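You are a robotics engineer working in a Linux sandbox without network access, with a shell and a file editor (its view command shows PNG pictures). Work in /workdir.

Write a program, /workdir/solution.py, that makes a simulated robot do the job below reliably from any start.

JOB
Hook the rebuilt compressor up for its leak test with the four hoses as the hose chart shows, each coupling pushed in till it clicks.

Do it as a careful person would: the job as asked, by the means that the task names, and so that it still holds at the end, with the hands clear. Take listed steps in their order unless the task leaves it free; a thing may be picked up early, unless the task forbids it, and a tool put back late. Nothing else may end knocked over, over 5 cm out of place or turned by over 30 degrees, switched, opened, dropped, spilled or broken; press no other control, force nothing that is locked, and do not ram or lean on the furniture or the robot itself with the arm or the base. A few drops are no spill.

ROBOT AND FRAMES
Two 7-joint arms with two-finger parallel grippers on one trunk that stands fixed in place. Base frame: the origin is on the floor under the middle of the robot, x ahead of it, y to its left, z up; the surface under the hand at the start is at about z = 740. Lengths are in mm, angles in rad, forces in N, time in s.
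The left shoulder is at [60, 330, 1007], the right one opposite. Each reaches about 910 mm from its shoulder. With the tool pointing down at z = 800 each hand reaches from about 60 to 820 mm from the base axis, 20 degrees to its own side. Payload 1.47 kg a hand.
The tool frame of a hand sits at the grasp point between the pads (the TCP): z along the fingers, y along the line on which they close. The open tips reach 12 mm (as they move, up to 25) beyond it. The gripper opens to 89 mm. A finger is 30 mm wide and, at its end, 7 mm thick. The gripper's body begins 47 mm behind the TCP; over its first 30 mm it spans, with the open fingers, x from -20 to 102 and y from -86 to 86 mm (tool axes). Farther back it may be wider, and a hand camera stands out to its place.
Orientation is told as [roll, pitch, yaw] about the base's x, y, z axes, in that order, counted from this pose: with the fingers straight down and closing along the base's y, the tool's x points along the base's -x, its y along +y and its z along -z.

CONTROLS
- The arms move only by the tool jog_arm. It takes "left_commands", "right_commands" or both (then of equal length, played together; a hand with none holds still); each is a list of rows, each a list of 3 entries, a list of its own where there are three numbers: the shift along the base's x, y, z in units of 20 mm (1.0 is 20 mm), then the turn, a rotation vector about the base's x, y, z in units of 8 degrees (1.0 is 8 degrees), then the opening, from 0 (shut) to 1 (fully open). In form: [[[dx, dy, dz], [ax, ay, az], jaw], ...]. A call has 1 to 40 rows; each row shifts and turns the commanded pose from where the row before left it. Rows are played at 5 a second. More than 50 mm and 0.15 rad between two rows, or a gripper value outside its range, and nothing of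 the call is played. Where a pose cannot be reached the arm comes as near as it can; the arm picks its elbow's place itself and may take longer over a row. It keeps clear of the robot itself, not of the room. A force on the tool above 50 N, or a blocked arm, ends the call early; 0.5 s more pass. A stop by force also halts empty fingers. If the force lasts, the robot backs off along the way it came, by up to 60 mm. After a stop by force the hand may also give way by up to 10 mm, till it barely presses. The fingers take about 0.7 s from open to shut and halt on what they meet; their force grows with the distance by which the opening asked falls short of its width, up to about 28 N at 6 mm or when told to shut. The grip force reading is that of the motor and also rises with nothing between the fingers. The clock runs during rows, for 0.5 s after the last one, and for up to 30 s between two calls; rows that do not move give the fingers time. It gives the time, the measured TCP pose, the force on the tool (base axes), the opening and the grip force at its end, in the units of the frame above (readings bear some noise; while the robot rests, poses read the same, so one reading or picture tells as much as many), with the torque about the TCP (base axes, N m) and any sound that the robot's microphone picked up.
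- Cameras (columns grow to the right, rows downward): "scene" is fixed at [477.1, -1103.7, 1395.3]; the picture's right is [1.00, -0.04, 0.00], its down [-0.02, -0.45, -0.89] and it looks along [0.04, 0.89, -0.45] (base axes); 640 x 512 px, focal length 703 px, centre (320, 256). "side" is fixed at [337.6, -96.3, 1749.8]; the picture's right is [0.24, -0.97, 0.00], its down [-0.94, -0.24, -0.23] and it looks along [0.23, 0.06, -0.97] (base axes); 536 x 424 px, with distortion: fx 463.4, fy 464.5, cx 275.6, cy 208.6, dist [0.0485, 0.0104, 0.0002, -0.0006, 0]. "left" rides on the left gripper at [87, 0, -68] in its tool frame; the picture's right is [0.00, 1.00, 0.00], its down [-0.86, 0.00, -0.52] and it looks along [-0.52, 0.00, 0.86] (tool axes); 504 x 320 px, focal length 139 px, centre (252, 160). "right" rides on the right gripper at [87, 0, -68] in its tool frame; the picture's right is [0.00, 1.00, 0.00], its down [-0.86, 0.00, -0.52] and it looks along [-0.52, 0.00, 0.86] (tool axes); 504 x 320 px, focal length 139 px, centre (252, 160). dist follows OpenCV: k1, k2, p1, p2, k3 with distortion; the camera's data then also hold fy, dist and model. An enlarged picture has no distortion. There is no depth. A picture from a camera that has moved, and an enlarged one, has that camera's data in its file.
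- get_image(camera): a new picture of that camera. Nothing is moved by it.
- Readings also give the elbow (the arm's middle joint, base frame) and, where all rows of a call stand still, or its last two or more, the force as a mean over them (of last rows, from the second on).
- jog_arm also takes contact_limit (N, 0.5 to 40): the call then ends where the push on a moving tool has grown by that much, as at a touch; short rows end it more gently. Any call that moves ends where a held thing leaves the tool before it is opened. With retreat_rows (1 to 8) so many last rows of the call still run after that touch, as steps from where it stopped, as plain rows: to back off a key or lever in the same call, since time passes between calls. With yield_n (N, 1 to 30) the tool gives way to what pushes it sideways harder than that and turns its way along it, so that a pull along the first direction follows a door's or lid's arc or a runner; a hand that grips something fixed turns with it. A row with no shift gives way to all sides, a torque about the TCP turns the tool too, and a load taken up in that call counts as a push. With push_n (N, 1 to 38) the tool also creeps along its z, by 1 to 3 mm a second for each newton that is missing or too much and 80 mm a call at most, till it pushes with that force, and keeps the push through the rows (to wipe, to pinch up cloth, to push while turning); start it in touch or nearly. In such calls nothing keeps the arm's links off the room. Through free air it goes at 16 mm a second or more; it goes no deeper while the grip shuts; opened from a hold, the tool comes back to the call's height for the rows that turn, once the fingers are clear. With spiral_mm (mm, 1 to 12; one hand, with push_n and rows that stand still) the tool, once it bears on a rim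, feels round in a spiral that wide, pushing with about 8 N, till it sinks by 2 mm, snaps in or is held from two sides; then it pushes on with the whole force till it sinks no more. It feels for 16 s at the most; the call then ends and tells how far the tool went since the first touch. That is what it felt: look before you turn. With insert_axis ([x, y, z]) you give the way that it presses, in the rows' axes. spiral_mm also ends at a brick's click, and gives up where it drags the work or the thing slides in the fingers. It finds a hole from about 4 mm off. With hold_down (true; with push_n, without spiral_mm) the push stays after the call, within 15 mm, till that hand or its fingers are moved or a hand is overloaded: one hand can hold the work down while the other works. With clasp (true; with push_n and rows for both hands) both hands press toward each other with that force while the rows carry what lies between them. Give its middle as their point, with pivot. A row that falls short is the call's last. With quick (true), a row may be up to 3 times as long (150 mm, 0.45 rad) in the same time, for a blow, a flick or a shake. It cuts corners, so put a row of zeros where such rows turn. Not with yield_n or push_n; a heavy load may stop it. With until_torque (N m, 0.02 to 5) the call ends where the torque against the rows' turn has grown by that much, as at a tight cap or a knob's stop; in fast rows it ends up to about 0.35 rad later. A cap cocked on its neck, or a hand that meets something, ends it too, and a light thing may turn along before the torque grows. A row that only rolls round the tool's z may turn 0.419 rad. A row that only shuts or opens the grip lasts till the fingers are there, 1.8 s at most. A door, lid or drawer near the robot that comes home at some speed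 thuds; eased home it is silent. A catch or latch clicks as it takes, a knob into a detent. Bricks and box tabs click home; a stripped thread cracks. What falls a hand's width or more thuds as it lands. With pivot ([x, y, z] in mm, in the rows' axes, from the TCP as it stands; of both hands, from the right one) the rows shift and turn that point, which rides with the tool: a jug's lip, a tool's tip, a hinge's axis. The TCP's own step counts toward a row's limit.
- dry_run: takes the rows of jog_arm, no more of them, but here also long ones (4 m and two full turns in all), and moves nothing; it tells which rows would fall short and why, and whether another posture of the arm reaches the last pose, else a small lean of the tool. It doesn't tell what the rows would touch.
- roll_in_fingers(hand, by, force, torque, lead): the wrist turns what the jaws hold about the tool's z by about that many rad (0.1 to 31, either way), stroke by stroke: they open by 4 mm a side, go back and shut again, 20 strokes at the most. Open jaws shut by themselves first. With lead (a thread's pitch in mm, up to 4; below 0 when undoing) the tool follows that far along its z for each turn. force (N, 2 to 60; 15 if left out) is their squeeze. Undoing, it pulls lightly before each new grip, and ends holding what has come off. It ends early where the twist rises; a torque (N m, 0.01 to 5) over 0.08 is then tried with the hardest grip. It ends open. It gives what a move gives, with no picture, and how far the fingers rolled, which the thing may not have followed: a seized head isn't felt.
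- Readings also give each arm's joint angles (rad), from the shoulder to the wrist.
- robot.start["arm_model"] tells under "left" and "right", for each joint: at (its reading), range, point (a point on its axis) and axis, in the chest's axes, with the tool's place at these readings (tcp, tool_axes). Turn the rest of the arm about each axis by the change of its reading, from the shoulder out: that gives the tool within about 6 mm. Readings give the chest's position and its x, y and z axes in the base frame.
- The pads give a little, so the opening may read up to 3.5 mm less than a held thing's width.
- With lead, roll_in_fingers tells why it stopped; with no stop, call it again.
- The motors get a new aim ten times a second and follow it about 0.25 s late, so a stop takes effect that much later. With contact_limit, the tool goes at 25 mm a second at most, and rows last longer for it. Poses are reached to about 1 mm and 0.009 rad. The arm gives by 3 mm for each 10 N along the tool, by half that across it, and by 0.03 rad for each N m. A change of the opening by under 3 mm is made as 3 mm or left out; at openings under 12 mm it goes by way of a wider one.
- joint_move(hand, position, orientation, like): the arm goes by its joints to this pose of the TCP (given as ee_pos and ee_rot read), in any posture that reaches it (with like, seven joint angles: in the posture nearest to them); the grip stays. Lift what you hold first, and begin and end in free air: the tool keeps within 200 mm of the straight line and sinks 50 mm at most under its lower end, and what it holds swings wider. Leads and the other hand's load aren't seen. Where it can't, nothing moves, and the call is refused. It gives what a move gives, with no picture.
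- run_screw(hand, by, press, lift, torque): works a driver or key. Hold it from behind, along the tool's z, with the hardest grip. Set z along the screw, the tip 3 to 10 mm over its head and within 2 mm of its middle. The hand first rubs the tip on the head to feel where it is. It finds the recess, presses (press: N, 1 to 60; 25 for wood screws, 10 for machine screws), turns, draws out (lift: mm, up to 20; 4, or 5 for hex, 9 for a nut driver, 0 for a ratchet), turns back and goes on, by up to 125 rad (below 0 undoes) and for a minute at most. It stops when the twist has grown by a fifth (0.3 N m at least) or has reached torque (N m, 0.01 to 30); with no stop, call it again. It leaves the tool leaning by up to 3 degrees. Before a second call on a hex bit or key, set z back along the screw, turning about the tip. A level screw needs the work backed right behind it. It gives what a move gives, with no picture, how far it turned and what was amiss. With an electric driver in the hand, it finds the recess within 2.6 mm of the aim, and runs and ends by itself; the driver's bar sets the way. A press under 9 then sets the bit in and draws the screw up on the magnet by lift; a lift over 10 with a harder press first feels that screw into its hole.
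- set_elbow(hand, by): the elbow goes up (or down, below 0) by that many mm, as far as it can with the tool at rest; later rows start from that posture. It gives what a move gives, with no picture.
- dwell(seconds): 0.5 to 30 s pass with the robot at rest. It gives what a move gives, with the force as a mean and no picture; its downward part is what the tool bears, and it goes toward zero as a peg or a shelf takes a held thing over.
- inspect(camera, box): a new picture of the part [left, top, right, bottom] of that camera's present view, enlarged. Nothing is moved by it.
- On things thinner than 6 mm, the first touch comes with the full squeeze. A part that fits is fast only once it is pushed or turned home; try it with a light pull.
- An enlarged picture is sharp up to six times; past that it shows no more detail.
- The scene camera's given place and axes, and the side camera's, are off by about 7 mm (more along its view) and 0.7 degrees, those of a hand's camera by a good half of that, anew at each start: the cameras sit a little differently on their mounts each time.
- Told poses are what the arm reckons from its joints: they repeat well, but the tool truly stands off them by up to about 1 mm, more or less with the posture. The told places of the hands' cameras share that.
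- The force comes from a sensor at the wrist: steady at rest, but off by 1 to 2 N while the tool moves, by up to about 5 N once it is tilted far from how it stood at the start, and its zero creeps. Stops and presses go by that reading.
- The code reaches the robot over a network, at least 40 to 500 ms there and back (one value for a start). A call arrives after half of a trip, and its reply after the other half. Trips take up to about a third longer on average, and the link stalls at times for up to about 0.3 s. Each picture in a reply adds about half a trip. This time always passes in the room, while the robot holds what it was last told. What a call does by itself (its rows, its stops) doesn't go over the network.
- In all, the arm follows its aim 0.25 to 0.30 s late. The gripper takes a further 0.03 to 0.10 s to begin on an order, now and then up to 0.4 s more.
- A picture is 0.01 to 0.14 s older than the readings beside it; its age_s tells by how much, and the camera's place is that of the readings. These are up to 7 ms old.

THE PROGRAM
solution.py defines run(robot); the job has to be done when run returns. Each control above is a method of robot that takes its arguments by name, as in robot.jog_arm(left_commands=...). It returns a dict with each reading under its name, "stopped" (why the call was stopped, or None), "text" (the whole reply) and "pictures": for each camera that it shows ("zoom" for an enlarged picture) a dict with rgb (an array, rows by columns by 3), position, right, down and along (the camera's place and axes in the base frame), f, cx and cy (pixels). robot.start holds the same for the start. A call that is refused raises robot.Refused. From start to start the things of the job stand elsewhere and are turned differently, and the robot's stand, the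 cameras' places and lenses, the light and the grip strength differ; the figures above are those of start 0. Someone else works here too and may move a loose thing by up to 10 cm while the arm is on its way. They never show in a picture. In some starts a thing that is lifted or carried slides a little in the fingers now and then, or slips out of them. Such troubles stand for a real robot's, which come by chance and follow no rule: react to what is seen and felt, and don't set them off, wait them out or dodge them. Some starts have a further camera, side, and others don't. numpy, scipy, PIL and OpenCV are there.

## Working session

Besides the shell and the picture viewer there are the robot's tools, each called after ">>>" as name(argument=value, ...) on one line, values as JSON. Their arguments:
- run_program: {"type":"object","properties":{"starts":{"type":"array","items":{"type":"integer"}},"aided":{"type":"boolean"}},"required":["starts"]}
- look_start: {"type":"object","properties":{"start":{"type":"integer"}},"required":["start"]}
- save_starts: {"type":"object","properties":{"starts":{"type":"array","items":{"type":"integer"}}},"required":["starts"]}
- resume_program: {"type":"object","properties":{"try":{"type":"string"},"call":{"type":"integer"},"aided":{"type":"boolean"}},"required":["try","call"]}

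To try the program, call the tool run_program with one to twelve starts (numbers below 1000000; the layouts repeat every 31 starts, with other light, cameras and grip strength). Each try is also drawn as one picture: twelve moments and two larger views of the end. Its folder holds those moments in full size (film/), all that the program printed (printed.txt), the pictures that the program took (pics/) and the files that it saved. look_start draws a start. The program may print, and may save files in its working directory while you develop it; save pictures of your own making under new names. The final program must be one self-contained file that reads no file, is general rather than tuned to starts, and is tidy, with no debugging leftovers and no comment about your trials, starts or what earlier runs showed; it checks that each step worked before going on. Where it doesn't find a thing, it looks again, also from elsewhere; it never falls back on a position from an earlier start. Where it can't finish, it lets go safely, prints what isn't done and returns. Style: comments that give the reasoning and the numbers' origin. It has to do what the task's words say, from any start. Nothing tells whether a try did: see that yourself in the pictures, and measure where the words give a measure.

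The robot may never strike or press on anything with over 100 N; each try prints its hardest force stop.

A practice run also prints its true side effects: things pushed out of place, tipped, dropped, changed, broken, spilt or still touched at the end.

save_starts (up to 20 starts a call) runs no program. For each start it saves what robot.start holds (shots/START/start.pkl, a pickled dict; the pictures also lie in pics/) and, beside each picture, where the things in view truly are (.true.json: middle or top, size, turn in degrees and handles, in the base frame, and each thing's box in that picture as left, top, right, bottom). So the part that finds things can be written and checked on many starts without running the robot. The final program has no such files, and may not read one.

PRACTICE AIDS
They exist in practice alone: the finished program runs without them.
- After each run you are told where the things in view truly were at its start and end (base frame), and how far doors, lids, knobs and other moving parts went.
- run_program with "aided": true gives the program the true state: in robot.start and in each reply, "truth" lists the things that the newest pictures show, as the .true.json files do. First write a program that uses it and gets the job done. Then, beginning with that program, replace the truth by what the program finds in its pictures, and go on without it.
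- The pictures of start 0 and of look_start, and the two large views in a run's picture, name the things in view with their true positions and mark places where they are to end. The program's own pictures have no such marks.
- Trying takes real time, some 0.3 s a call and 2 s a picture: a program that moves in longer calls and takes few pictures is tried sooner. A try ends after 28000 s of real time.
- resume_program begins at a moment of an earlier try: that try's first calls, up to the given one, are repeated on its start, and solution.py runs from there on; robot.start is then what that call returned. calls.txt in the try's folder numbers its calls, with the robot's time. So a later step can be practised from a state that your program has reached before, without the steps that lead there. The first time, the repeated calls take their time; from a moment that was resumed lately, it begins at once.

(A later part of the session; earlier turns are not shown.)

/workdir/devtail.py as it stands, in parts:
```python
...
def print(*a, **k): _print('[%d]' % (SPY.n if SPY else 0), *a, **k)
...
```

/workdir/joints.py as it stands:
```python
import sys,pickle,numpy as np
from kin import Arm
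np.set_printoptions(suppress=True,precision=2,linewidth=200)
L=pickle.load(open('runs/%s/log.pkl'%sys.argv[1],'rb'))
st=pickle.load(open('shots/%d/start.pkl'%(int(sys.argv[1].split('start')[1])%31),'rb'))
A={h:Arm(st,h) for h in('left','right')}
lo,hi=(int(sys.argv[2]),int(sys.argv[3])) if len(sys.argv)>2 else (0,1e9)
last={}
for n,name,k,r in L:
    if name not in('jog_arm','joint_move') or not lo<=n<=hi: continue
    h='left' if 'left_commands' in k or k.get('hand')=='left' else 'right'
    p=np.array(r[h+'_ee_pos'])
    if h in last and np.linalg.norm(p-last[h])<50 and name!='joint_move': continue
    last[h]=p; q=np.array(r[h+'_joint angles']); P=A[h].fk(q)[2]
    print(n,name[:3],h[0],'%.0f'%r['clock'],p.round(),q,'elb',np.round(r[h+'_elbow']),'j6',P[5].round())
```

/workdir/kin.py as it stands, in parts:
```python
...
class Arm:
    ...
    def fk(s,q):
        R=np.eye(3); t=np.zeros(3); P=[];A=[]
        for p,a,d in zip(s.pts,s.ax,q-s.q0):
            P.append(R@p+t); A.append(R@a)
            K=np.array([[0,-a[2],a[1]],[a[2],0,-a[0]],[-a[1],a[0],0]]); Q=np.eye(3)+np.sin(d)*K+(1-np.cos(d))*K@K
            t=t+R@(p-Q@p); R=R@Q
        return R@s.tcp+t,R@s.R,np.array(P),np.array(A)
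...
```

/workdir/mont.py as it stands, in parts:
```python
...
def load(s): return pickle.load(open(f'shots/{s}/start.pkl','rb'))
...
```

>>> run_program(starts=[0,1,7,29])

```text
start 0: the program ran to its end; ended at 769 s after 428 calls; force stops 0; side effects: none; picture: runs/014_start0/film.png
truly, at the start (base frame, mm): green hose middle [541.0, 84.0, 745.0]; green coupling middle [549.0, -128.0, 748.0], turned 16.0 degrees; green coupling middle [534.0, 297.0, 748.0], turned -164.0 degrees; yellow hose middle [446.0, -28.0, 745.0]; yellow coupling middle [431.0, -295.0, 748.0], turned 13.0 degrees; yellow coupling middle [461.0, 240.0, 748.0], turned -162.0 degrees; blue hose middle [584.0, 45.0, 745.0]; blue coupling middle [605.0, 292.0, 748.0], turned -167.0 degrees; blue coupling middle [564.0, -202.0, 748.0], turned 9.0 degrees; red hose middle [496.0, -68.0, 745.0]; red coupling middle [508.0, 189.0, 748.0], turned -165.0 degrees; red coupling middle [484.0, -325.0, 748.0], turned 12.0 degrees; sight glass middle [525.0, 425.0, 758.0], turned -90.0 degrees; high-side valve middle [585.0, 425.0, 766.0], turned -90.0 degrees; high-side gauge middle [660.0, 425.0, 792.0], turned -90.0 degrees; high-side handwheel middle [490.0, 535.0, 748.0], turned 90.0 degrees
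truly, at the end (base frame, mm): green hose middle [676.0, 112.0, 924.0]; green coupling middle [675.0, 75.0, 804.0], turned 135.0 degrees; green coupling middle [675.0, 170.0, 823.0], turned -180.0 degrees; yellow hose middle [683.0, 149.0, 956.0]; yellow coupling middle [675.0, 25.0, 804.0], turned 180.0 degrees; yellow coupling middle [675.0, 285.0, 856.0], turned -50.0 degrees; blue hose middle [679.0, -135.0, 966.0]; blue coupling middle [675.0, -25.0, 804.0], turned -168.0 degrees; blue coupling middle [675.0, -275.0, 902.0], turned 180.0 degrees; red hose middle [685.0, -186.0, 971.0]; red coupling middle [675.0, -75.0, 804.0], turned 180.0 degrees; red coupling middle [675.0, -323.0, 902.0], turned 81.0 degrees; sight glass middle [525.0, 425.0, 758.0], turned -90.0 degrees; high-side valve middle [585.0, 425.0, 766.0], turned -90.0 degrees; high-side handwheel middle [490.0, 535.0, 748.0], turned 90.0 degrees; high-side gauge middle [660.0, 425.0, 792.0], turned -90.0 degrees
 0.24] [0.43] hole [ 0.05 -1.19  0.  ]
[285]    #285 jog_arm ['heard: snap']
[285] push 23.6/0 22.5/4 20.9/6 20.3/9 17.2/9 17.2/11 17.0/15 16.8/18 16.7/21 16.5/23 16.3/28 16.2/31 16.1/33 14.8/34 10.0/30 [-0.1  0.3 30. ] True
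[288] eased [0.34 0.29 9.9 ] [ 9.2 -5.2  4.5]
[292] =====
[306] loose [('blue', [604.0, 292.0, 747.0], [0.1, 1.0, 0.0]), ('blue', [562.0, -202.0, 750.0], [-0.1, -1.0, -0.0]), ('red', [466.0, -404.0, 756.0], [-0.4, -0.8, -0.5])]
[306]    red D  0 [4, 4, 5]
[306]    blue LOW under 88 [171, 173]
[306]    blue S under 102 [6, 8]
[314] pick right D 4 Grip(approach=array([ 0.51,  0.2 , -0.84]), lean=np.float64(0.2617993877991494), gap=28.0) [-0.96 -0.51 -0.49] [-0.45 -0.77 -0.45] [0.05 0.06]
[317] width 17.5 [-0.3  0.   0.3] [-0.06 -0.34  0.16]
[320] held [-6.53 -0.   20.42] [-0.97  0.    0.26] seen [-5.51  0.17 21.77] [-0.97  0.02  0.26] [0.43] hole [-0.56 -0.49  0.  ]
[331]    #331 jog_arm ['heard: snap']
[331] push 24.0/0 22.4/3 21.4/5 18.5/6 18.2/9 17.2/12 16.7/16 16.1/18 12.1/17 [-1.  -0.4 17.1] True
[333] eased [ 0.36  0.41 12.11] [3.2 1.1 2. ]
[337] =====
[351] loose [('blue', [604.0, 292.0, 747.0], [0.1, 1.0, -0.0]), ('blue', [562.0, -201.0, 749.0], [-0.1, -1.0, -0.0])]
[351]    blue LOW  58 [171, 173]
[351]    blue S  72 [6, 8]
[359] pick right S 79 Grip(approach=array([ 0.  ,  0.03, -1.  ]), lean=np.float64(0.2617993877991494), gap=28.0) [-0.22  0.67  0.17] [-0.09 -1.    0.01] [0.07 0.09]
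[362] width 16.5 [-0.6  0.2  0.2] [ 0.81  0.48 -0.32]
[365] held [-7.09 -0.   21.31] [-0.97 -0.    0.26] seen [-7.23  0.09 22.09] [-0.97  0.01  0.24] [0.32] hole [-0.6  -0.94  0.  ]
[378]    #378 jog_arm ['heard: snap']
[378] push 24.6/0 23.6/5 22.8/7 21.5/6 19.4/11 19.1/14 18.8/18 18.4/22 18.0/24 16.9/28 12.3/25 [-1.2  0.1 25.1] True
[379] eased [-0.06  0.03 12.01] [ 7.9 -0.5  4. ]
[383] =====
[397] loose [('blue', [631.0, -8.0, 764.0], [-0.2, 0.3, -0.9])]
[397]    blue LOW  0 [119, 121, 131]
[405] pick right LOW 119 Grip(approach=array([ 0.96, -0.14, -0.26]), lean=np.float64(0.2617993877991494), gap=28.0) [-0.16 -0.66  0.83] [-0.23  0.22 -0.95] [0.13 0.19]
[408] width 17.5 [-1.6  1.3  0.7] [-0.65  1.29  0.55]
[411] held [-6.78  0.   21.12] [-0.97  0.    0.25] seen [-6.18 -0.11 20.72] [-0.97 -0.    0.26] [0.43] hole [ 0.19 -0.36  0.  ]
[422]    #422 jog_arm ['heard: snap']
[422] push 24.6/1 24.0/5 21.2/5 19.0/6 18.5/9 17.8/12 17.3/14 16.7/17 12.9/17 [-1.  -0.4 16.7] True
[424] eased [-1.34 -0.43 12.78] [2.9 1.3 3.4]
[428] =====
[428] RESULT 8 []

start 1: the program ran to its end; ended at 810 s after 425 calls; force stops 1, the hardest at 50 N; side effects: none; picture: runs/014_start1/film.png
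truly, at the start (base frame, mm): green hose middle [561.0, 25.0, 745.0]; green coupling middle [575.0, -187.0, 748.0], turned 28.0 degrees; green coupling middle [546.0, 237.0, 748.0], turned -155.0 degrees; yellow hose middle [453.0, 77.0, 745.0]; yellow coupling middle [400.0, -183.0, 748.0], turned -4.0 degrees; yellow coupling middle [462.0, 343.0, 748.0], turned -153.0 degrees; blue hose middle [589.0, -82.0, 745.0]; blue coupling middle [585.0, 165.0, 748.0], turned -162.0 degrees; blue coupling middle [593.0, -330.0, 748.0], turned 13.0 degrees; red hose middle [485.0, -94.0, 745.0]; red coupling middle [506.0, 163.0, 748.0], turned -172.0 degrees; red coupling middle [464.0, -350.0, 748.0], turned 5.0 degrees; sight glass middle [525.0, 425.0, 758.0], turned -90.0 degrees; high-side valve middle [585.0, 425.0, 766.0], turned -90.0 degrees; high-side gauge middle [660.0, 425.0, 792.0], turned -90.0 degrees; high-side handwheel middle [490.0, 535.0, 748.0], turned 90.0 degrees
truly, at the end (base frame, mm): green hose middle [677.0, 112.0, 924.0]; green coupling middle [675.0, 75.0, 804.0], turned 156.0 degrees; green coupling middle [675.0, 171.0, 823.0], turned -180.0 degrees; yellow hose middle [682.0, 149.0, 956.0]; yellow coupling middle [675.0, 25.0, 804.0], turned 180.0 degrees; yellow coupling middle [675.0, 285.0, 856.0], turned -48.0 degrees; blue hose middle [682.0, -138.0, 965.0]; blue coupling middle [675.0, -25.0, 804.0], turned 180.0 degrees; blue coupling middle [675.0, -276.0, 902.0], turned 90.0 degrees; red hose middle [687.0, -187.0, 971.0]; red coupling middle [675.0, -75.0, 804.0], turned -179.0 degrees; red coupling middle [675.0, -324.0, 902.0], turned 74.0 degrees; sight glass middle [525.0, 425.0, 758.0], turned -90.0 degrees; high-side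 valve middle [585.0, 425.0, 766.0], turned -90.0 degrees; high-side handwheel middle [490.0, 535.0, 748.0], turned 90.0 degrees; high-side gauge middle [660.0, 425.0, 792.0], turned -90.0 degrees
.2 27.1] True
[281] eased [ 0.06 -0.19  9.8 ] [10.3  6.   4.4]
[285] =====
[299] loose [('yellow', [450.0, 369.0, 751.0], [-0.4, 0.8, -0.4]), ('blue', [586.0, 165.0, 748.0], [0.0, 1.0, -0.1]), ('blue', [593.0, -329.0, 749.0], [0.0, -1.0, 0.0])]
[299]    yellow INLET under 30 [5, 6, 6]
[299]    blue LOW  58 [13, 15]
[299]    blue S  72 [134, 135]
[307] pick left INLET 35 Grip(approach=array([ 0.18, -0.35, -0.92]), lean=np.float64(0.2617993877991494), gap=28.0) [-1.25 -0.15  1.95] [-0.44  0.82 -0.38] [0.08 0.08]
[310] width 16.3 [-0.2 -0.6  0.4] [-0.5  -0.8  -0.36]
[313] held [-7.2  -0.   19.83] [-0.97 -0.    0.26] seen [-6.44 -0.2  19.86] [-0.98 -0.    0.22] [0.35] hole [-1.11 -0.4   0.  ]
[327]    #327 jog_arm ['heard: snap']
[327] push 24.1/-0 21.5/1 20.6/3 19.6/6 16.7/7 15.9/11 15.5/14 15.0/19 14.4/21 14.3/26 14.3/28 9.9/26 [-1.   0.6 26.4] True
[328] eased [0.38 0.16 9.84] [ 9.  -1.7  4.6]
[332] =====
[346] loose [('blue', [585.0, 166.0, 749.0], [0.0, 1.0, -0.0]), ('blue', [593.0, -330.0, 749.0], [0.0, -1.0, 0.0])]
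[346]    blue LOW  58 [13, 15]
[346]    blue S  72 [134, 136]
[354] pick left LOW 71 Grip(approach=array([-0.  , -0.04, -1.  ]), lean=np.float64(0.2617993877991494), gap=28.0) [-0.73  0.37 -0.04] [-0.02  1.    0.02] [0.08 0.09]
[357] width 16.3 [ 0.2 -0.2  1. ] [-0.46 -0.29 -0.31]
[360] held [-6.57 -0.   22.82] [-0.97  0.    0.25] seen [-6.6  -0.26 21.48] [-0.97  0.    0.23] [0.38] hole [-1.41 -0.46  0.  ]
[377]    #377 jog_arm ['heard: snap', 'stopped in row 3 (left hand): the force on the tool passed its limit at 50 N (the readings are from after the stop); the commanded pose is now the mea']
[377] push 24.0/0 21.7/2 20.2/4 19.5/6 18.4/10 15.9/10 15.8/13 15.6/16 15.2/19 15.0/23 14.9/24 14.9/29 14.8/32 14.6/35 7.3/2 [-3.2  0.9  1.8] True
[377] eased [-1.2   0.3   7.35] [-3.2  0.9  1.8]
[381] =====
[395] loose [('blue', [583.0, -380.0, 755.0], [-0.2, -0.8, -0.5])]
[395]    blue S  0 [4, 6, 6]
[403] pick right S 4 Grip(approach=array([ 0.43,  0.41, -0.8 ]), lean=np.float64(0.2617993877991494), gap=28.0) [-0.17 -1.25  0.6 ] [-0.16 -0.84 -0.53] [0.06 0.07]
[406] width 16.3 [-0.7 -0.3  0.5] [-0.41 -0.93  0.7 ]
[409] held [-6.11 -0.   21.19] [-0.97  0.    0.26] seen [-5.4   0.14 22.4 ] [-0.96 -0.01  0.27] [0.37] hole [-0.12 -0.83  0.  ]
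[420]    #420 jog_arm ['heard: snap']
[420] push 24.3/0 21.3/1 20.1/4 18.8/7 16.3/8 15.6/11 15.0/14 14.6/17 10.1/16 [-1.3  0.2 15.5] True
[421] eased [ 0.54  0.42 10.19] [2.4 0.4 4.2]
[425] =====
[425] RESULT 8 []

start 7: the program ran to its end; ended at 1160 s after 731 calls; force stops 0; side effects: none; picture: runs/014_start7/film.png
truly, at the start (base frame, mm): green hose middle [630.0, 147.0, 745.0]; green coupling middle [611.0, -65.0, 748.0], turned 15.0 degrees; green coupling middle [651.0, 358.0, 748.0], turned -158.0 degrees; yellow hose middle [500.0, 144.0, 745.0]; yellow coupling middle [464.0, -121.0, 748.0], turned 8.0 degrees; yellow coupling middle [537.0, 409.0, 748.0], turned -166.0 degrees; blue hose middle [631.0, 190.0, 747.0]; blue coupling middle [559.0, 427.0, 748.0], turned -160.0 degrees; blue coupling middle [688.0, -51.0, 748.0], turned -165.0 degrees; red hose middle [515.0, 42.0, 745.0]; red coupling middle [560.0, 296.0, 748.0], turned -157.0 degrees; red coupling middle [463.0, -210.0, 748.0], turned 8.0 degrees; sight glass middle [575.0, 525.0, 758.0], turned -90.0 degrees
truly, at the end (base frame, mm): green hose middle [733.0, 218.0, 924.0]; green coupling middle [725.0, 175.0, 804.0], turned 179.0 degrees; green coupling middle [725.0, 270.0, 823.0], turned -63.0 degrees; yellow hose middle [733.0, 248.0, 957.0]; yellow coupling middle [725.0, 125.0, 805.0], turned 179.0 degrees; yellow coupling middle [725.0, 385.0, 856.0], turned -83.0 degrees; blue hose middle [731.0, -34.0, 964.0]; blue coupling middle [726.0, 75.0, 804.0], turned -41.0 degrees; blue coupling middle [725.0, -175.0, 902.0], turned -29.0 degrees; red hose middle [695.0, -117.0, 747.0]; red coupling middle [682.0, 140.0, 749.0], turned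 90.0 degrees; red coupling middle [710.0, -374.0, 748.0], turned -177.0 degrees; sight glass middle [575.0, 525.0, 758.0], turned -90.0 degrees; suction cap middle [555.0, -580.0, 748.0], turned 90.0 degrees; high-side valve middle [635.0, 525.0, 766.0], turned -90.0 degrees; high-side gauge middle [710.0, 525.0, 792.0], turned -90.0 degrees
2 Grip(approach=array([-0.  ,  0.1 , -0.99]), lean=np.float64(0.2617993877991494), gap=28.0) [ 0.79 -0.27 -0.58] [-0.01  1.    0.08] [0.11 0.13]
[610]    #610 jog_arm ["stopped in row 4 (left hand): the force on the tool changed by as much as was asked; the commanded pose now lies on the row's line, as far along as th"]
[610] width 27.5 [-7.2 -0.9  2.3] [  4.26 -16.38  34.48]
[615] =====
[629] loose [('yellow', [727.0, 270.0, 789.0], [0.6, -0.2, -0.7]), ('red', [681.0, 140.0, 750.0], [0.0, 1.0, 0.1])]
[629]    red HIGH  107 [151, 152]
[637] pick left HIGH 258 Grip(approach=array([ 0.  ,  0.11, -0.99]), lean=np.float64(0.2617993877991494), gap=28.0) [ 0.34 -0.5   0.2 ] [-0.01  1.    0.09] [0.12 0.1 ]
[639]    #639 jog_arm ["stopped in row 4 (left hand): the force on the tool changed by as much as was asked; the commanded pose now lies on the row's line, as far along as th"]
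[639] width 27.5 [-6.9 -0.8  2.2] [  4.26 -16.43  33.96]
[644] =====
[658] loose [('red', [681.0, 140.0, 751.0], [0.0, 1.0, 0.1])]
[658]    red HIGH  132 [149, 151]
[666] pick left HIGH 282 Grip(approach=array([ 0.  ,  0.1 , -0.99]), lean=np.float64(0.2617993877991494), gap=28.0) [ 1.05  0.05 -0.28] [-0.01  1.    0.09] [0.13 0.12]
[668]    #668 jog_arm ["stopped in row 4 (left hand): the force on the tool changed by as much as was asked; the commanded pose now lies on the row's line, as far along as th"]
[668] width 27.5 [-8.5 -0.4  3.1] [  4.31 -16.67  33.92]
[673] =====
[687] loose [('red', [681.0, 140.0, 751.0], [-0.0, 1.0, 0.1])]
[687]    red HIGH  157 [150, 152]
[695] pick left HIGH 308 Grip(approach=array([-0.  ,  0.11, -0.99]), lean=np.float64(0.2617993877991494), gap=28.0) [ 0.54 -0.05 -0.09] [-0.    1.    0.09] [0.12 0.12]
[697]    #697 jog_arm ["stopped in row 4 (left hand): the force on the tool changed by as much as was asked; the commanded pose now lies on the row's line, as far along as th"]
[697] width 27.2 [-8.7 -0.5  3.2] [  4.97 -16.94  33.98]
[702] =====
[716] loose [('red', [681.0, 140.0, 751.0], [0.0, 1.0, 0.1])]
[716]    red HIGH  182 [150, 152]
[724] pick left HIGH 332 Grip(approach=array([ 0. ,  0.1, -1. ]), lean=np.float64(0.2617993877991494), gap=28.0) [ 0.47 -0.73  0.28] [-0.01  1.    0.08] [0.11 0.13]
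[726]    #726 jog_arm ["stopped in row 5 (left hand): the force on the tool changed by as much as was asked; the commanded pose now lies on the row's line, as far along as th"]
[726] width 27.5 [-8.3  0.4  3. ] [  4.21 -15.55  33.66]
[731] RESULT 6 ['D', 'HIGH']

start 29: the program ran to its end; ended at 915 s after 566 calls; force stops 4, the hardest at 99 N; side effects: none; picture: runs/014_start29/film.png
truly, at the start (base frame, mm): green hose middle [655.0, -282.0, 845.0]; green coupling middle [766.0, -446.0, 842.0], turned -65.0 degrees; green coupling middle [535.0, -135.0, 761.0], turned 126.0 degrees; yellow hose middle [431.0, 49.0, 745.0]; yellow coupling middle [379.0, -213.0, 748.0], turned 4.0 degrees; yellow coupling middle [485.0, 311.0, 748.0], turned -169.0 degrees; blue hose middle [555.0, -50.0, 749.0]; blue coupling middle [580.0, 191.0, 748.0], turned -177.0 degrees; blue coupling middle [458.0, -273.0, 748.0], turned 147.0 degrees; red hose middle [531.0, -163.0, 745.0]; red coupling middle [517.0, 93.0, 748.0], turned -169.0 degrees; red coupling middle [562.0, -418.0, 748.0], turned 25.0 degrees
truly, at the end (base frame, mm): green hose middle [676.0, 69.0, 924.0]; green coupling middle [675.0, 25.0, 804.0], turned 52.0 degrees; green coupling middle [676.0, 121.0, 823.0], turned -85.0 degrees; yellow hose middle [682.0, 98.0, 956.0]; yellow coupling middle [675.0, -25.0, 804.0], turned 180.0 degrees; yellow coupling middle [675.0, 235.0, 856.0], turned -81.0 degrees; blue hose middle [605.0, -97.0, 745.0]; blue coupling middle [610.0, 150.0, 748.0], turned 177.0 degrees; blue coupling middle [626.0, -343.0, 748.0], turned 10.0 degrees; red hose middle [685.0, -237.0, 971.0]; red coupling middle [675.0, -125.0, 804.0],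 turned -180.0 degrees; red coupling middle [675.0, -374.0, 902.0], turned 87.0 degrees; sight glass middle [525.0, 375.0, 758.0], turned -90.0 degrees; high-side handwheel middle [490.0, 485.0, 748.0], turned 90.0 degrees; high-side valve middle [585.0, 375.0, 766.0], turned -90.0 degrees; high-side gauge middle [660.0, 375.0, 792.0], turned -90.0 degrees
]
[479] =====
[493] loose [('blue', [626.0, -345.0, 748.0], [0.2, -1.0, 0.0]), ('blue', [611.0, 150.0, 749.0], [0.0, 1.0, 0.0])]
[493]    blue S  72 [191, 193]
[493]    blue LOW  133 [150, 151]
[499]    #499 jog_arm ['stopped in row 3 (right hand): the force on the tool passed its limit at 50 N (the readings are from after the stop); the commanded pose is now the me']
[501] pick right S 263 Grip(approach=array([ 0.01, -0.03, -1.  ]), lean=np.float64(0.2617993877991494), gap=28.0) [0.74 0.42 0.38] [ 0.16 -0.99  0.03] [0.08 0.1 ]
[502]    #502 jog_arm ['stopped in row 1 (right hand): the force on the tool passed its limit at 50 N (the readings are from after the stop); the commanded pose is now the me']
[503]    #503 jog_arm ["stopped in row 3 (right hand): the force on the tool changed by as much as was asked; the commanded pose now lies on the row's line, as far along as t"]
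[503] width 28.2 [-1.3  0.5  0.5] [-13.18  12.49  48.62]
[508] =====
[522] loose [('blue', [626.0, -345.0, 748.0], [0.2, -1.0, 0.0]), ('blue', [611.0, 150.0, 749.0], [0.0, 1.0, 0.0])]
[522]    blue S  97 [192, 194]
[522]    blue LOW  133 [149, 151]
[530] pick left LOW 282 Grip(approach=array([ 0.  ,  0.02, -1.  ]), lean=np.float64(0.2617993877991494), gap=28.0) [-0.55  0.31 -0.38] [0.05 1.   0.02] [0.08 0.09]
[532]    #532 jog_arm ["stopped in row 4 (left hand): the force on the tool changed by as much as was asked; the commanded pose now lies on the row's line, as far along as th"]
[532] width 27.5 [-2.2 -1.   1.7] [-1.11 -8.37 24.65]
[537] =====
[551] loose [('blue', [626.0, -345.0, 747.0], [0.2, -1.0, 0.0]), ('blue', [611.0, 149.0, 750.0], [0.0, 1.0, 0.0])]
[551]    blue S  97 [193, 195]
[551]    blue LOW  158 [149, 151]
[557]    #557 jog_arm ['stopped in row 3 (right hand): the force on the tool passed its limit at 99 N (the readings are from after the stop); the commanded pose is now the me']
[559] pick right S 290 Grip(approach=array([ 0.  , -0.01, -1.  ]), lean=np.float64(0.2617993877991494), gap=28.0) [0.35 1.26 1.49] [ 0.16 -0.99  0.02] [0.07 0.11]
[560]    #560 jog_arm ['stopped in row 1 (right hand): the force on the tool passed its limit at 66 N (the readings are from after the stop); the commanded pose is now the me']
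[561]    #561 jog_arm ["stopped in row 3 (right hand): the force on the tool changed by as much as was asked; the commanded pose now lies on the row's line, as far along as t"]
[561] width 28.2 [-2.3  1.2  0.7] [-9.39 13.03 45.87]
[566] RESULT 6 ['LOW', 'S']
```

```bash
cd /workdir && for s in 7 29; do echo "#### $s"; grep -E "loose|under| [0-9]+ \[|pick|reach|#" runs/014_start$s/printed.txt | grep -v -E "snap'\]|push|eased|width" | sed -e 's/Grip(approach=array//; s/lean=np.float64//; s/\.0,/,/g; s/\.0\]/]/g' | cut -c1-330 | head -42; done
```

```text
#### 7
[60] loose [('yellow', [537, 409, 749], [0.1, 1, -0]), ('yellow', [464, -121, 748], [-0.1, -1, 0]), ('green', [610, -64, 746], [-0, -1, -0]), ('green', [650, 359, 750], [0.1, 1, 0]), ('blue', [687, -50, 746], [0.3, -1, -0]), ('blue', [559, 427, 750], [-0.4, 0.9, 0]), ('red', [560, 296, 750], [0.1, 1, 0]), ('red', [463, -210, 747
[60]    green GAS under 80 [8, 10]
[60]    green N2 under 83 [136, 138]
[60]    yellow INLET  66 [37, 49]
[60]    yellow VAC  58 [346, 461]
[60]    red HIGH  57 [7, 9]
[60]    red D  72 [8, 10]
[60]    blue S  72 [14, 15]
[60]    blue LOW  58 [182, 272]
[68] pick left HIGH 65 ([ 0.01,  0.04, -1.  ]), (0.2617993877991494), gap=28.0) [-0.64 -0.03 -0.52] [0.13 0.99 0.  ] [0.06 0.07]
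[87]    #87 jog_arm ['the left forearm leant on something, up to 32 N']
[88]    #88 jog_arm ['the left forearm leant on something, up to 45 N', 'stopped in row 3 (left hand): the arm was blocked (forearm on something outside); the commanded pose is now the measured one']
[89]    #89 jog_arm ['the left forearm leant on something, up to 19 N']
[154]    #154 jog_arm ["stopped in row 9 (left hand): the force on the tool changed by as much as was asked; the commanded pose now lies on the row's line, as far along as th"]
[172] loose [('yellow', [537, 409, 750], [0.1, 1, 0]), ('yellow', [463, -120, 747], [-0.1, -1, 0]), ('yellow', [728, 269, 787], [0.7, -0.2, -0.7]), ('green', [610, -64, 745], [-0.1, -1, -0.1]), ('green', [650, 359, 750], [0.1, 1, -0]), ('blue', [678, -52, 745], [0.2, -1, -0]), ('blue', [559, 427, 750], [-0.4, 0.9, 0]), ('red', [
[172]    green GAS under 80 [8, 10]
[172]    green N2 under 83 [137, 138]
[172]    yellow INLET  66 [37, 54]
[172]    yellow VAC  58 [8, 10]
[172]    red HIGH  57 [209, 215, 236]
[172]    blue S under 102 []
[172]    blue LOW under 88 [189, 277]
[180] pick left VAC 66 ([-0.  , -0.02, -1.  ]), (0.2617993877991494), gap=28.0) [ 0.26 -0.28  2.6 ] [-0.14 -0.99 -0.02] [0.06 0.05]
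[217] loose [('yellow', [526, 481, 752], [-0.3, 0.8, -0.4]), ('green', [610, -64, 746], [-0.1, -1, -0.1]), ('green', [650, 359, 750], [0.1, 1, -0]), ('blue', [678, -52, 746], [0.2, -1, -0]), ('red', [617, 119, 749], [-0.4, 0.9, -0.1])]
[217]    green GAS under 80 [8, 10]
[217]    green N2 under 83 [137, 139]
[217]    yellow INLET  0 [5, 5, 6]
[217]    red HIGH  57 [210, 214, 236]
[217]    blue S under 102 [387, 514]
[225] pick left INLET 5 ([ 0.46, -0.24, -0.85]), (0.2617993877991494), gap=28.0) [-2.01  0.47  0.6 ] [-0.35  0.85 -0.4 ] [0.1 0.1]
[265] loose [('yellow', [726, 270, 790], [0.7, -0.2, -0.7]), ('green', [610, -64, 746], [-0.1, -1, -0.1]), ('green', [650, 359, 751], [0.1, 1, -0]), ('blue', [677, -52, 746], [0.2, -1, -0.1]), ('blue', [559, 427, 750], [-0.3, 0.9, -0]), ('red', [618, 119, 749], [-0.4, 0.9, -0.1])]
[265]    green GAS under 80 [8, 10]
[265]    green N2 under 83 [125, 127, 136]
[265]    red HIGH  57 [198, 214, 222]
[265]    blue S under 102 [381, 506]
[265]    blue LOW under 88 [6, 8]
[273] pick left GAS 88 ([ 0.01,  0.07, -1.  ]), (0.2617993877991494), gap=28.0) [ 0.63 -1.36  3.44] [-0.12 -0.99 -0.  ] [0.05 0.09]
[315] loose [('green', [639, 458, 761], [-0.2, 0.7, -0.7]), ('blue', [651, 484, 751], [-0.2, 0.9, 0.2]), ('blue', [661, -11, 749], [-0, -1, 0]), ('red', [682, 138, 751], [-0, 1, 0.1])]
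[315]    green N2  0 [14, 18, 21]
[315]    red HIGH  57 [396, 451]
[315]    blue LOW under 88 [449, 477]
[315]    blue S under 102 [36, 123]
#### 29
[60] loose [('yellow', [380, -213, 748], [-0.2, -1, 0]), ('yellow', [486, 310, 749], [0.2, 1, -0]), ('green', [535, -135, 760], [-0.6, 0.6, -0.5]), ('blue', [459, -273, 747], [-0.5, -0.8, -0.1]), ('blue', [581, 190, 750], [-0.1, 1, 0]), ('red', [563, -419, 748], [0.1, -1, -0]), ('red', [518, 93, 750], [0, 1, -0])]
[60]    green N2  53 [16, 17, 17]
[60]    yellow VAC  58 [8, 10]
[60]    yellow INLET  66 [7, 9]
[60]    red D under 102 [8, 10]
[60]    red HIGH under 87 [7, 9]
[60]    blue S under 102 [6, 8]
[60]    blue LOW under 88 [10, 12]
[68] pick right VAC 66 ([-0.  , -0.02, -1.  ]), (0.2617993877991494), gap=28.0) [-0.01 -1.11  0.26] [-0.2  -0.98 -0.01] [0.06 0.12]
[109] loose [('yellow', [485, 338, 753], [-0.4, 0.8, -0.4]), ('green', [535, -136, 760], [-0.6, 0.6, -0.5]), ('blue', [459, -274, 748], [-0.5, -0.8, -0.1]), ('blue', [581, 190, 750], [-0, 1, -0]), ('red', [562, -419, 749], [0.1, -1, -0]), ('red', [518, 93, 749], [0.1, 1, -0])]
[109]    green N2  53 [12, 13, 18]
[109]    yellow INLET  0 [4, 5, 6]
[109]    red D under 102 [7, 9]
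[109]    red HIGH under 87 [7, 9]
[109]    blue S under 102 [6, 8]
[109]    blue LOW under 88 [9, 11]
[117] pick left INLET 4 ([ 0.46, -0.22, -0.86]), (0.2617993877991494), gap=28.0) [-1.57  0.05  0.07] [-0.36  0.84 -0.39] [0.08 0.06]
[155] loose [('green', [535, -136, 761], [-0.6, 0.6, -0.5]), ('blue', [459, -274, 747], [-0.5, -0.8, -0.1]), ('blue', [581, 190, 749], [-0.1, 1, 0]), ('red', [563, -419, 749], [0.1, -1, -0]), ('red', [518, 92, 747], [0.1, 1, -0])]
[155]    green N2  53 [10, 13, 15]
[155]    red D under 102 [7, 9]
[155]    red HIGH under 87 [8, 10]
[155]    blue S under 102 [6, 8]
[155]    blue LOW under 88 [11, 13]
[163] pick right N2 63 ([ 0.79,  0.6 , -0.15]), (0.6108652381980153), gap=22.0) [-0.2   0.01  0.15] [-0.58  0.63 -0.52] [0.07 0.17]
[165]    #165 jog_arm ["stopped in row 5 (right hand): the force on the tool changed by as much as was asked; the commanded pose now lies on the row's line, as far along as t"]
[184] loose [('green', [536, -139, 755], [-0.6, 0.6, -0.5]), ('blue', [471, -288, 748], [-0.5, -0.9, -0.1]), ('blue', [599, 184, 749], [0.1, 1, -0]), ('red', [571, -431, 749], [0.2, -1, 0]), ('red', [513, 80, 749], [0, 1, 0])]
[184]    green N2  78 [11, 13, 29]
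[184]    red D under 102 [8, 10]
[184]    red HIGH under 87 [8, 9]
[184]    blue S under 102 [6, 7]
[184]    blue LOW under 88 [14, 16]
[192] pick right N2 89 ([-0.17, -0.74, -0.66]), (0.2617993877991494), gap=22.0) [-0.51  0.06  1.3 ] [-0.6   0.62 -0.51] [0.09 0.07]
[213] loose [('green', [537, -139, 754], [-0.6, 0.6, -0.5]), ('blue', [480, -287, 747], [-0.4, -0.9, -0.1]), ('blue', [592, 188, 750], [0, 1, 0.1]), ('red', [571, -431, 748], [0.2, -1, 0]), ('red', [513, 80, 749], [0, 1, -0])]
[213]    green N2  103 [17, 19, 34]
[213]    red D under 102 [9, 10]
[213]    red HIGH under 87 [7, 9]
[213]    blue S under 102 [6, 8]
[213]    blue LOW under 88 [15, 16]
[221] pick right HIGH 94 ([-0.  , -0.04, -1.  ]), (0.2617993877991494), gap=28.0) [-1.33  0.11 -0.33] [0.   1.   0.02] [0.06 0.07]
[260] loose [('green', [537, -139, 754], [-0.6, 0.6, -0.5]), ('blue', [611, 150, 749], [0, 1, 0]), ('red', [534, -488, 754], [-0.2, -0.9, -0.5])]
[260]    green N2  103 [3, 4, 5]
[260]    red D  0 [4, 5, 6]
```

```bash
cd /workdir && awk -F'[][]' '$2>=66 && $2<=160' runs/014_start7/printed.txt | cut -c1-250 | grep -v -E "^\[1?[0-9]+\]    (green|red|blue|yellow)"; python3 joints.py 014_start7 61 95; echo; awk -F'[][]' '$2>=163 && $2<=200' runs/014_start29/printed.txt | cut -c1-250 | grep -v -E "^\[1?[0-9]+\]    (green|red|blue|yellow)|loose"
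```

```text
[68] pick left HIGH 65 Grip(approach=array([ 0.01,  0.04, -1.  ]), lean=np.float64(0.2617993877991494), gap=28.0) [-0.64 -0.03 -0.52] [0.13 0.99 0.  ] [0.06 0.07]
[71] width 16.3 [0. 0. 0.] [-0.42  0.11 -0.35]
[74] held [-6.4  -0.   21.28] [-0.96  0.    0.26] seen [-6.57  0.26 21.14] [-0.97 -0.    0.23] [0.43] hole [-1.85 -0.71  0.  ]
[87]    #87 jog_arm ['the left forearm leant on something, up to 32 N']
[88]    #88 jog_arm ['the left forearm leant on something, up to 45 N', 'stopped in row 3 (left hand): the arm was blocked (forearm on something outside); the commanded pose is now the measured one']
[88] push 24.3/0 21.0/0 19.7/3 18.7/6 17.8/8 15.4/8 15.1/11 14.7/14 14.4/17 14.3/21 14.3/18 14.1/10 [-14.    0.9   9.6] False
[89]    #89 jog_arm ['the left forearm leant on something, up to 19 N']
[89] eased [-0.61  0.35 14.1 ] [ 1.9  0.8 -6. ]
[93] held [-6.4  -0.   21.28] [-0.96  0.    0.26] seen [-6.63 -0.03 21.33] [-0.97  0.    0.23] [0.43] hole [-1.81 -0.22  0.  ]
[102] push 24.4/-0 22.2/2 22.1/6 22.1/9 22.0/12 21.7/16 21.7/18 [-3.1  0.6 18. ] False
[104] eased [ 2.95  0.27 21.81] [ 1.3 -0.8  4.4]
[108] held [-6.4  -0.   21.28] [-0.96  0.    0.26] seen [-6.53  0.29 21.59] [-0.97  0.    0.24] [0.43] hole [-1.85 -0.45  0.  ]
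[116] push 24.8/0 22.0/3 22.1/7 22.0/10 22.0/13 22.0/17 [-4.5  1.6 17.2] False
[118] eased [-3.5   0.12 22.13] [ 1.5 -0.6  3.9]
[122] held [-6.4  -0.   21.28] [-0.96  0.    0.26] seen [-6.58  0.11 21.64] [-0.97  0.    0.24] [0.43] hole [-1.88 -0.34  0.  ]
[131] push 24.6/0 21.9/1 21.9/5 22.0/8 21.9/12 22.0/15 21.9/18 [-2.4  1.4 18.2] False
[133] eased [ 5.54 -0.13 21.82] [1.1 0.2 4.7]
[137] held [-6.4  -0.   21.28] [-0.96  0.    0.26] seen [-6.61  0.05 21.47] [-0.97  0.    0.24] [0.44] hole [-1.69 -0.41  0.  ]
[147] push 25.0/-0 22.3/0 21.9/5 22.0/8 21.9/11 21.9/15 22.0/17 22.0/20 [-4.4  1.6 20.3] False
[150] eased [-5.91  0.19 22.06] [ 0.8 -0.1  3.4]
[154]    #154 jog_arm ["stopped in row 9 (left hand): the force on the tool changed by as much as was asked; the commanded pose now lies on the row's line, as far along as th"]
[158] =====
62 jog l 78 [ 466.  264. 1050.] [ 0.9  -0.23 -0.51  2.02 -0.4   1.42 -1.23] elb [  66.  364. 1303.] j6 [ 389.  227. 1294.]
63 jog l 80 [464. 263. 874.] [ 0.84 -0.03 -0.54  2.37 -0.41  0.9  -1.13] elb [ 104.  321. 1301.] j6 [ 390.  230. 1119.]
66 jog l 83 [556. 272. 811.] [ 0.77  0.41 -0.58  2.09 -0.12  0.74 -1.38] elb [ 192.  241. 1258.] j6 [ 475.  222. 1051.]
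72 jog l 106 [705.  26. 854.] [ 0.43  1.09  0.41  1.55  0.76 -1.12 -0.64] elb [ 308.  194. 1099.] j6 [451. -20. 860.]

[163] pick right N2 63 Grip(approach=array([ 0.79,  0.6 , -0.15]), lean=np.float64(0.6108652381980153), gap=22.0) [-0.2   0.01  0.15] [-0.58  0.63 -0.52] [0.07 0.17]
[165]    #165 jog_arm ["stopped in row 5 (right hand): the force on the tool changed by as much as was asked; the commanded pose now lies on the row's line, as far along as t"]
[165] width 21.8 [0.5 1.2 4.1] [ 1.   -7.14  4.81]
[170] =====
[192] pick right N2 89 Grip(approach=array([-0.17, -0.74, -0.66]), lean=np.float64(0.2617993877991494), gap=22.0) [-0.51  0.06  1.3 ] [-0.6   0.62 -0.51] [0.09 0.07]
[194] width 22.1 [1.3 3.3 5.6] [1.88 3.   3.9 ]
[199] =====
```

View /workdir/runs/014_start7/film.png

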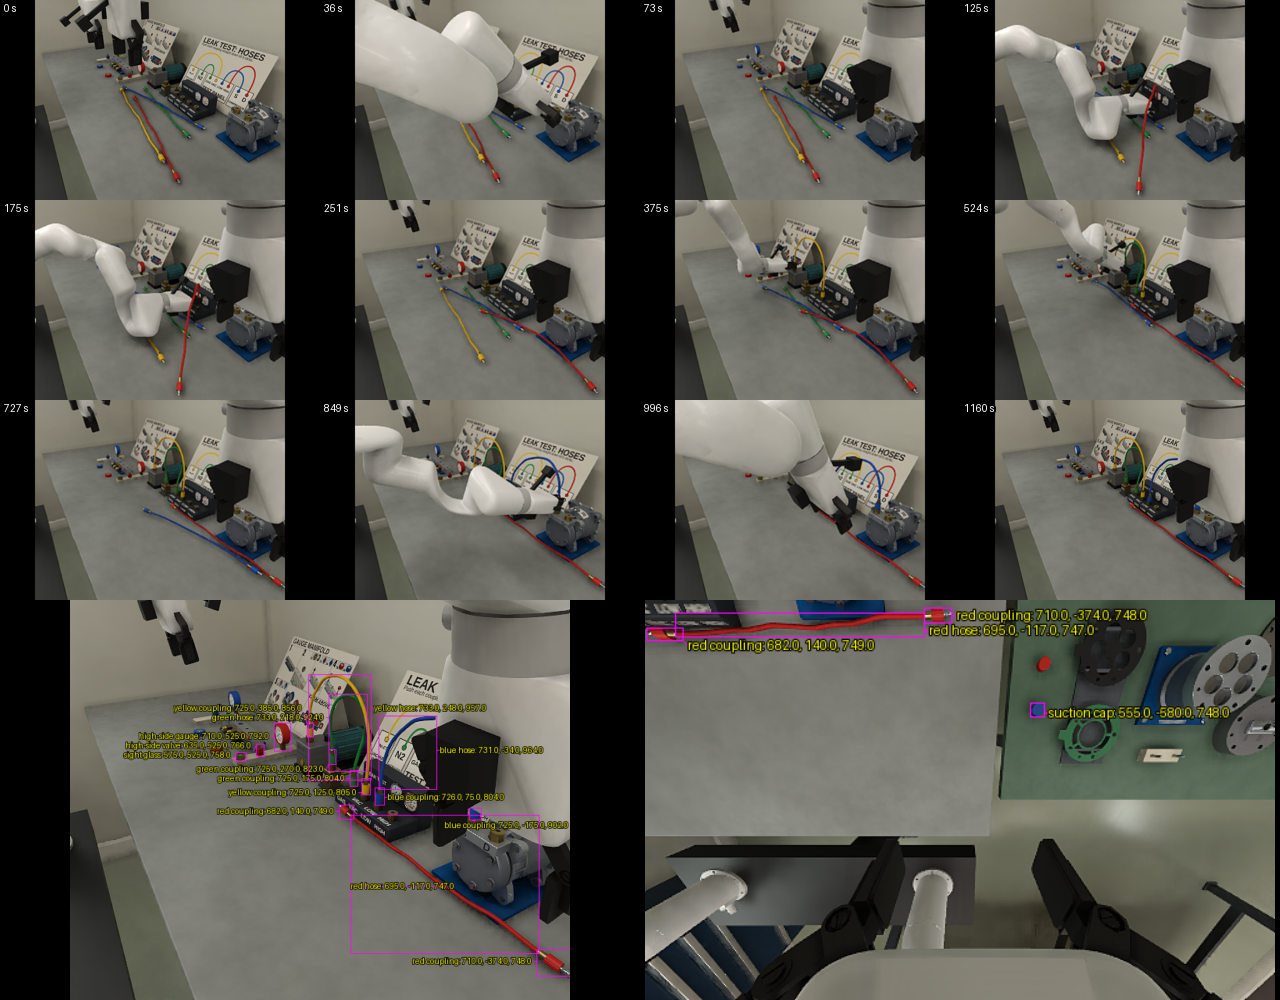

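```bash
cd /workdir && cat > post.py <<'E'
import sys,pickle,numpy as np,glob
from kin import Arm
np.set_printoptions(suppress=True,precision=2,linewidth=200)
for d in sorted(sum([glob.glob('runs/%s*'%a) for a in sys.argv[1:]],[])):
    L=pickle.load(open(d+'/log.pkl','rb'))
    st=pickle.load(open('shots/%d/start.pkl'%(int(d.split('start')[1])%31),'rb'))
    A={h:Arm(st,h) for h in('left','right')}
    for n,name,k,r in L:
        if name=='jog_arm' and ('snap' in r['text'] or 'leant' in r['text']):
            h='left' if 'left_commands' in k else 'right'
            p=np.array(r[h+'_ee_pos']); q=np.array(r[h+'_joint angles']); P=A[h].fk(q)[2]
            print(d[5:],n,h[0],p.round(),q,'elb',np.round(r[h+'_elbow']),'j6 %.0f'%P[5][2],'LEANT' if 'leant' in r['text'] else '')
E
python3 post.py 014
```

```text
014_start0 89 l [653. 171. 832.] [ 0.31  0.95  0.15  2.11  0.43 -1.34 -0.15] elb [ 313.  240. 1136.] j6 805 
014_start0 136 r [658.  75. 818.] [ 0.51  0.82  0.29  1.64 -2.06  0.87  2.35] elb [ 269. -195. 1170.] j6 964 
014_start0 187 r [654.  24. 810.] [ 0.58  0.81  0.17  1.83 -2.33  1.12  2.69] elb [ 261. -186. 1172.] j6 915 
014_start0 235 l [655. 285. 864.] [ 2.34 -1.38 -2.03  2.27 -0.04 -1.4  -1.12] elb [ 297.  507. 1039.] j6 874 
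014_start0 285 l [654. -74. 812.] [ 1.08  0.91 -0.37  1.64 -2.    0.8   2.75] elb [ 200.  109. 1149.] j6 925 
014_start0 331 r [ 654. -324.  913.] [ 2.25 -1.03 -2.04  2.38  0.13 -1.22 -0.91] elb [ 261. -506. 1138.] j6 925 
014_start0 378 r [ 653. -277.  914.] [ 0.87  0.82 -0.82  2.39  0.1  -1.16  0.57] elb [ 244. -172. 1180.] j6 900 
014_start0 422 r [654. -26. 816.] [-1.49 -1.64  1.91  2.04  0.23 -0.42  1.46] elb [ 85. -36. 971.] j6 864 
014_start1 89 l [654. 170. 832.] [ 0.14  1.    0.35  2.08  0.38 -1.41 -0.3 ] elb [ 328.  274. 1125.] j6 805 
014_start1 134 r [659.  75. 820.] [ 0.47  0.82  0.33  1.64 -2.06  0.87  2.32] elb [ 273. -202. 1171.] j6 967 
014_start1 184 l [653. -75. 813.] [ 1.06  0.9  -0.34  1.64 -2.01  0.83  2.74] elb [ 203.  111. 1150.] j6 925 
014_start1 230 r [ 657. -324.  913.] [ 0.73  0.76 -0.85  2.39 -0.12 -1.13  0.59] elb [ 255. -207. 1195.] j6 919 
014_start1 279 r [653.  25. 812.] [ 0.56  0.8   0.2   1.83 -2.33  1.11  2.68] elb [ 263. -191. 1174.] j6 919 
014_start1 327 l [656. 285. 865.] [-0.57  1.06  0.81  2.27  0.04 -1.38 -0.69] elb [ 310.  445. 1119.] j6 852 
014_start1 377 l [653. -25. 811.] [ 1.7   1.72 -1.24  1.9   0.49 -0.26  1.3 ] elb [ 72.  39. 946.] j6 838 
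014_start1 420 r [ 655. -276.  912.] [-0.84  1.3   1.31  2.31  0.22 -1.35 -1.24] elb [ 289. -509. 1071.] j6 949 
014_start29 90 r [653. -25. 812.] [ 0.77  0.74 -0.12  1.94 -2.34  1.03  2.88] elb [ 233. -170. 1189.] j6 919 
014_start29 136 l [657. 236. 867.] [ 0.79  0.9  -0.58  2.29  0.29 -1.18  0.43] elb [ 261.  168. 1156.] j6 849 
014_start29 241 r [ 653. -125.  814.] [ 0.42  0.6   0.06  2.15 -2.59  1.05  2.91] elb [ 249. -242. 1220.] j6 933 
014_start29 288 r [ 654. -373.  911.] [ 1.98 -1.36 -1.82  2.39  0.07 -1.16 -1.31] elb [ 222. -574. 1057.] j6 945 
014_start29 335 r [651. 120. 834.] [ 0.92  0.87 -0.12  1.53 -1.91  0.82  2.47] elb [ 222. -130. 1156.] j6 957 
014_start29 385 r [656.  25. 814.] [-1.51 -1.62  2.02  1.81  0.88 -0.3   0.81] elb [ 88. -36. 968.] j6 815 
014_start7 87 l [702.  25. 818.] [ 0.46  1.23  0.36  1.47  0.68 -1.19 -0.56] elb [ 313.  182. 1059.] j6 805 LEANT
014_start7 88 l [702.  25. 818.] [ 0.47  1.23  0.36  1.46  0.69 -1.19 -0.56] elb [ 313.  182. 1059.] j6 804 LEANT
014_start7 89 l [703.  25. 818.] [ 0.47  1.22  0.36  1.47  0.69 -1.19 -0.56] elb [ 313.  182. 1062.] j6 807 LEANT
014_start7 198 l [703. 125. 815.] [ 0.47  0.69 -0.05  1.96 -2.62  0.93  2.93] elb [ 263.  230. 1200.] j6 935 
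014_start7 246 l [705. 385. 863.] [ 0.65  0.66 -0.77  2.16  3.05  0.94 -2.65] elb [ 249.  233. 1215.] j6 971 
014_start7 295 l [703. 175. 814.] [ 0.38  0.66 -0.06  2.04 -2.74  0.96  3.01] elb [ 266.  250. 1207.] j6 932 
014_start7 342 l [714. 270. 839.] [ 0.82  0.73 -0.73  1.82  2.75  0.22 -2.25] elb [ 239.  191. 1200.] j6 1018 
014_start7 381 l [703.  75. 820.] [ 0.3   1.18  0.43  1.65  0.54 -1.26 -0.53] elb [ 330.  225. 1075.] j6 804 LEANT
014_start7 382 l [703.  75. 821.] [ 0.3   1.18  0.43  1.64  0.54 -1.26 -0.53] elb [ 330.  224. 1075.] j6 803 LEANT
014_start7 383 l [703.  75. 821.] [ 0.3   1.18  0.43  1.65  0.54 -1.26 -0.53] elb [ 330.  224. 1075.] j6 804 LEANT
014_start7 384 l [704.  74. 845.] [ 0.29  1.11  0.44  1.69  0.56 -1.24 -0.55] elb [ 325.  227. 1095.] j6 829 LEANT
014_start7 395 l [707.  75. 823.] [ 0.31  1.18  0.41  1.63  0.54 -1.25 -0.51] elb [ 329.  222. 1074.] j6 803 LEANT
014_start7 396 l [708.  75. 823.] [ 0.31  1.18  0.41  1.62  0.54 -1.25 -0.51] elb [ 329.  222. 1074.] j6 803 LEANT
014_start7 397 l [708.  75. 846.] [ 0.3   1.11  0.42  1.67  0.56 -1.23 -0.53] elb [ 325.  226. 1094.] j6 827 LEANT
014_start7 407 l [703.  75. 820.] [ 0.31  1.17  0.4   1.66  0.55 -1.25 -0.5 ] elb [ 328.  221. 1078.] j6 802 LEANT
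014_start7 408 l [703.  75. 820.] [ 0.32  1.17  0.4   1.65  0.55 -1.25 -0.5 ] elb [ 328.  221. 1078.] j6 802 LEANT
014_start7 409 l [704.  75. 844.] [ 0.31  1.1   0.41  1.69  0.57 -1.23 -0.52] elb [ 323.  224. 1097.] j6 827 LEANT
014_start7 433 l [699.  75. 823.] [ 0.33  1.16  0.39  1.66  0.55 -1.26 -0.5 ] elb [ 327.  219. 1079.] j6 802 LEANT
014_start7 434 l [700.  74. 823.] [ 0.33  1.16  0.39  1.66  0.56 -1.26 -0.49] elb [ 326.  218. 1079.] j6 802 LEANT
014_start7 435 l [700.  74. 846.] [ 0.32  1.1   0.4   1.7   0.58 -1.25 -0.51] elb [ 322.  222. 1098.] j6 827 LEANT
014_start7 487 l [702.  76. 811.] [ 1.47  1.72 -1.23  1.94  0.35 -0.53  1.38] elb [139.  49. 947.] j6 840 
014_start7 551 r [ 707. -173.  911.] [ 1.52  1.45 -1.39  1.93  2.94  0.38 -1.51] elb [ 127.  -41. 1034.] j6 967 
```

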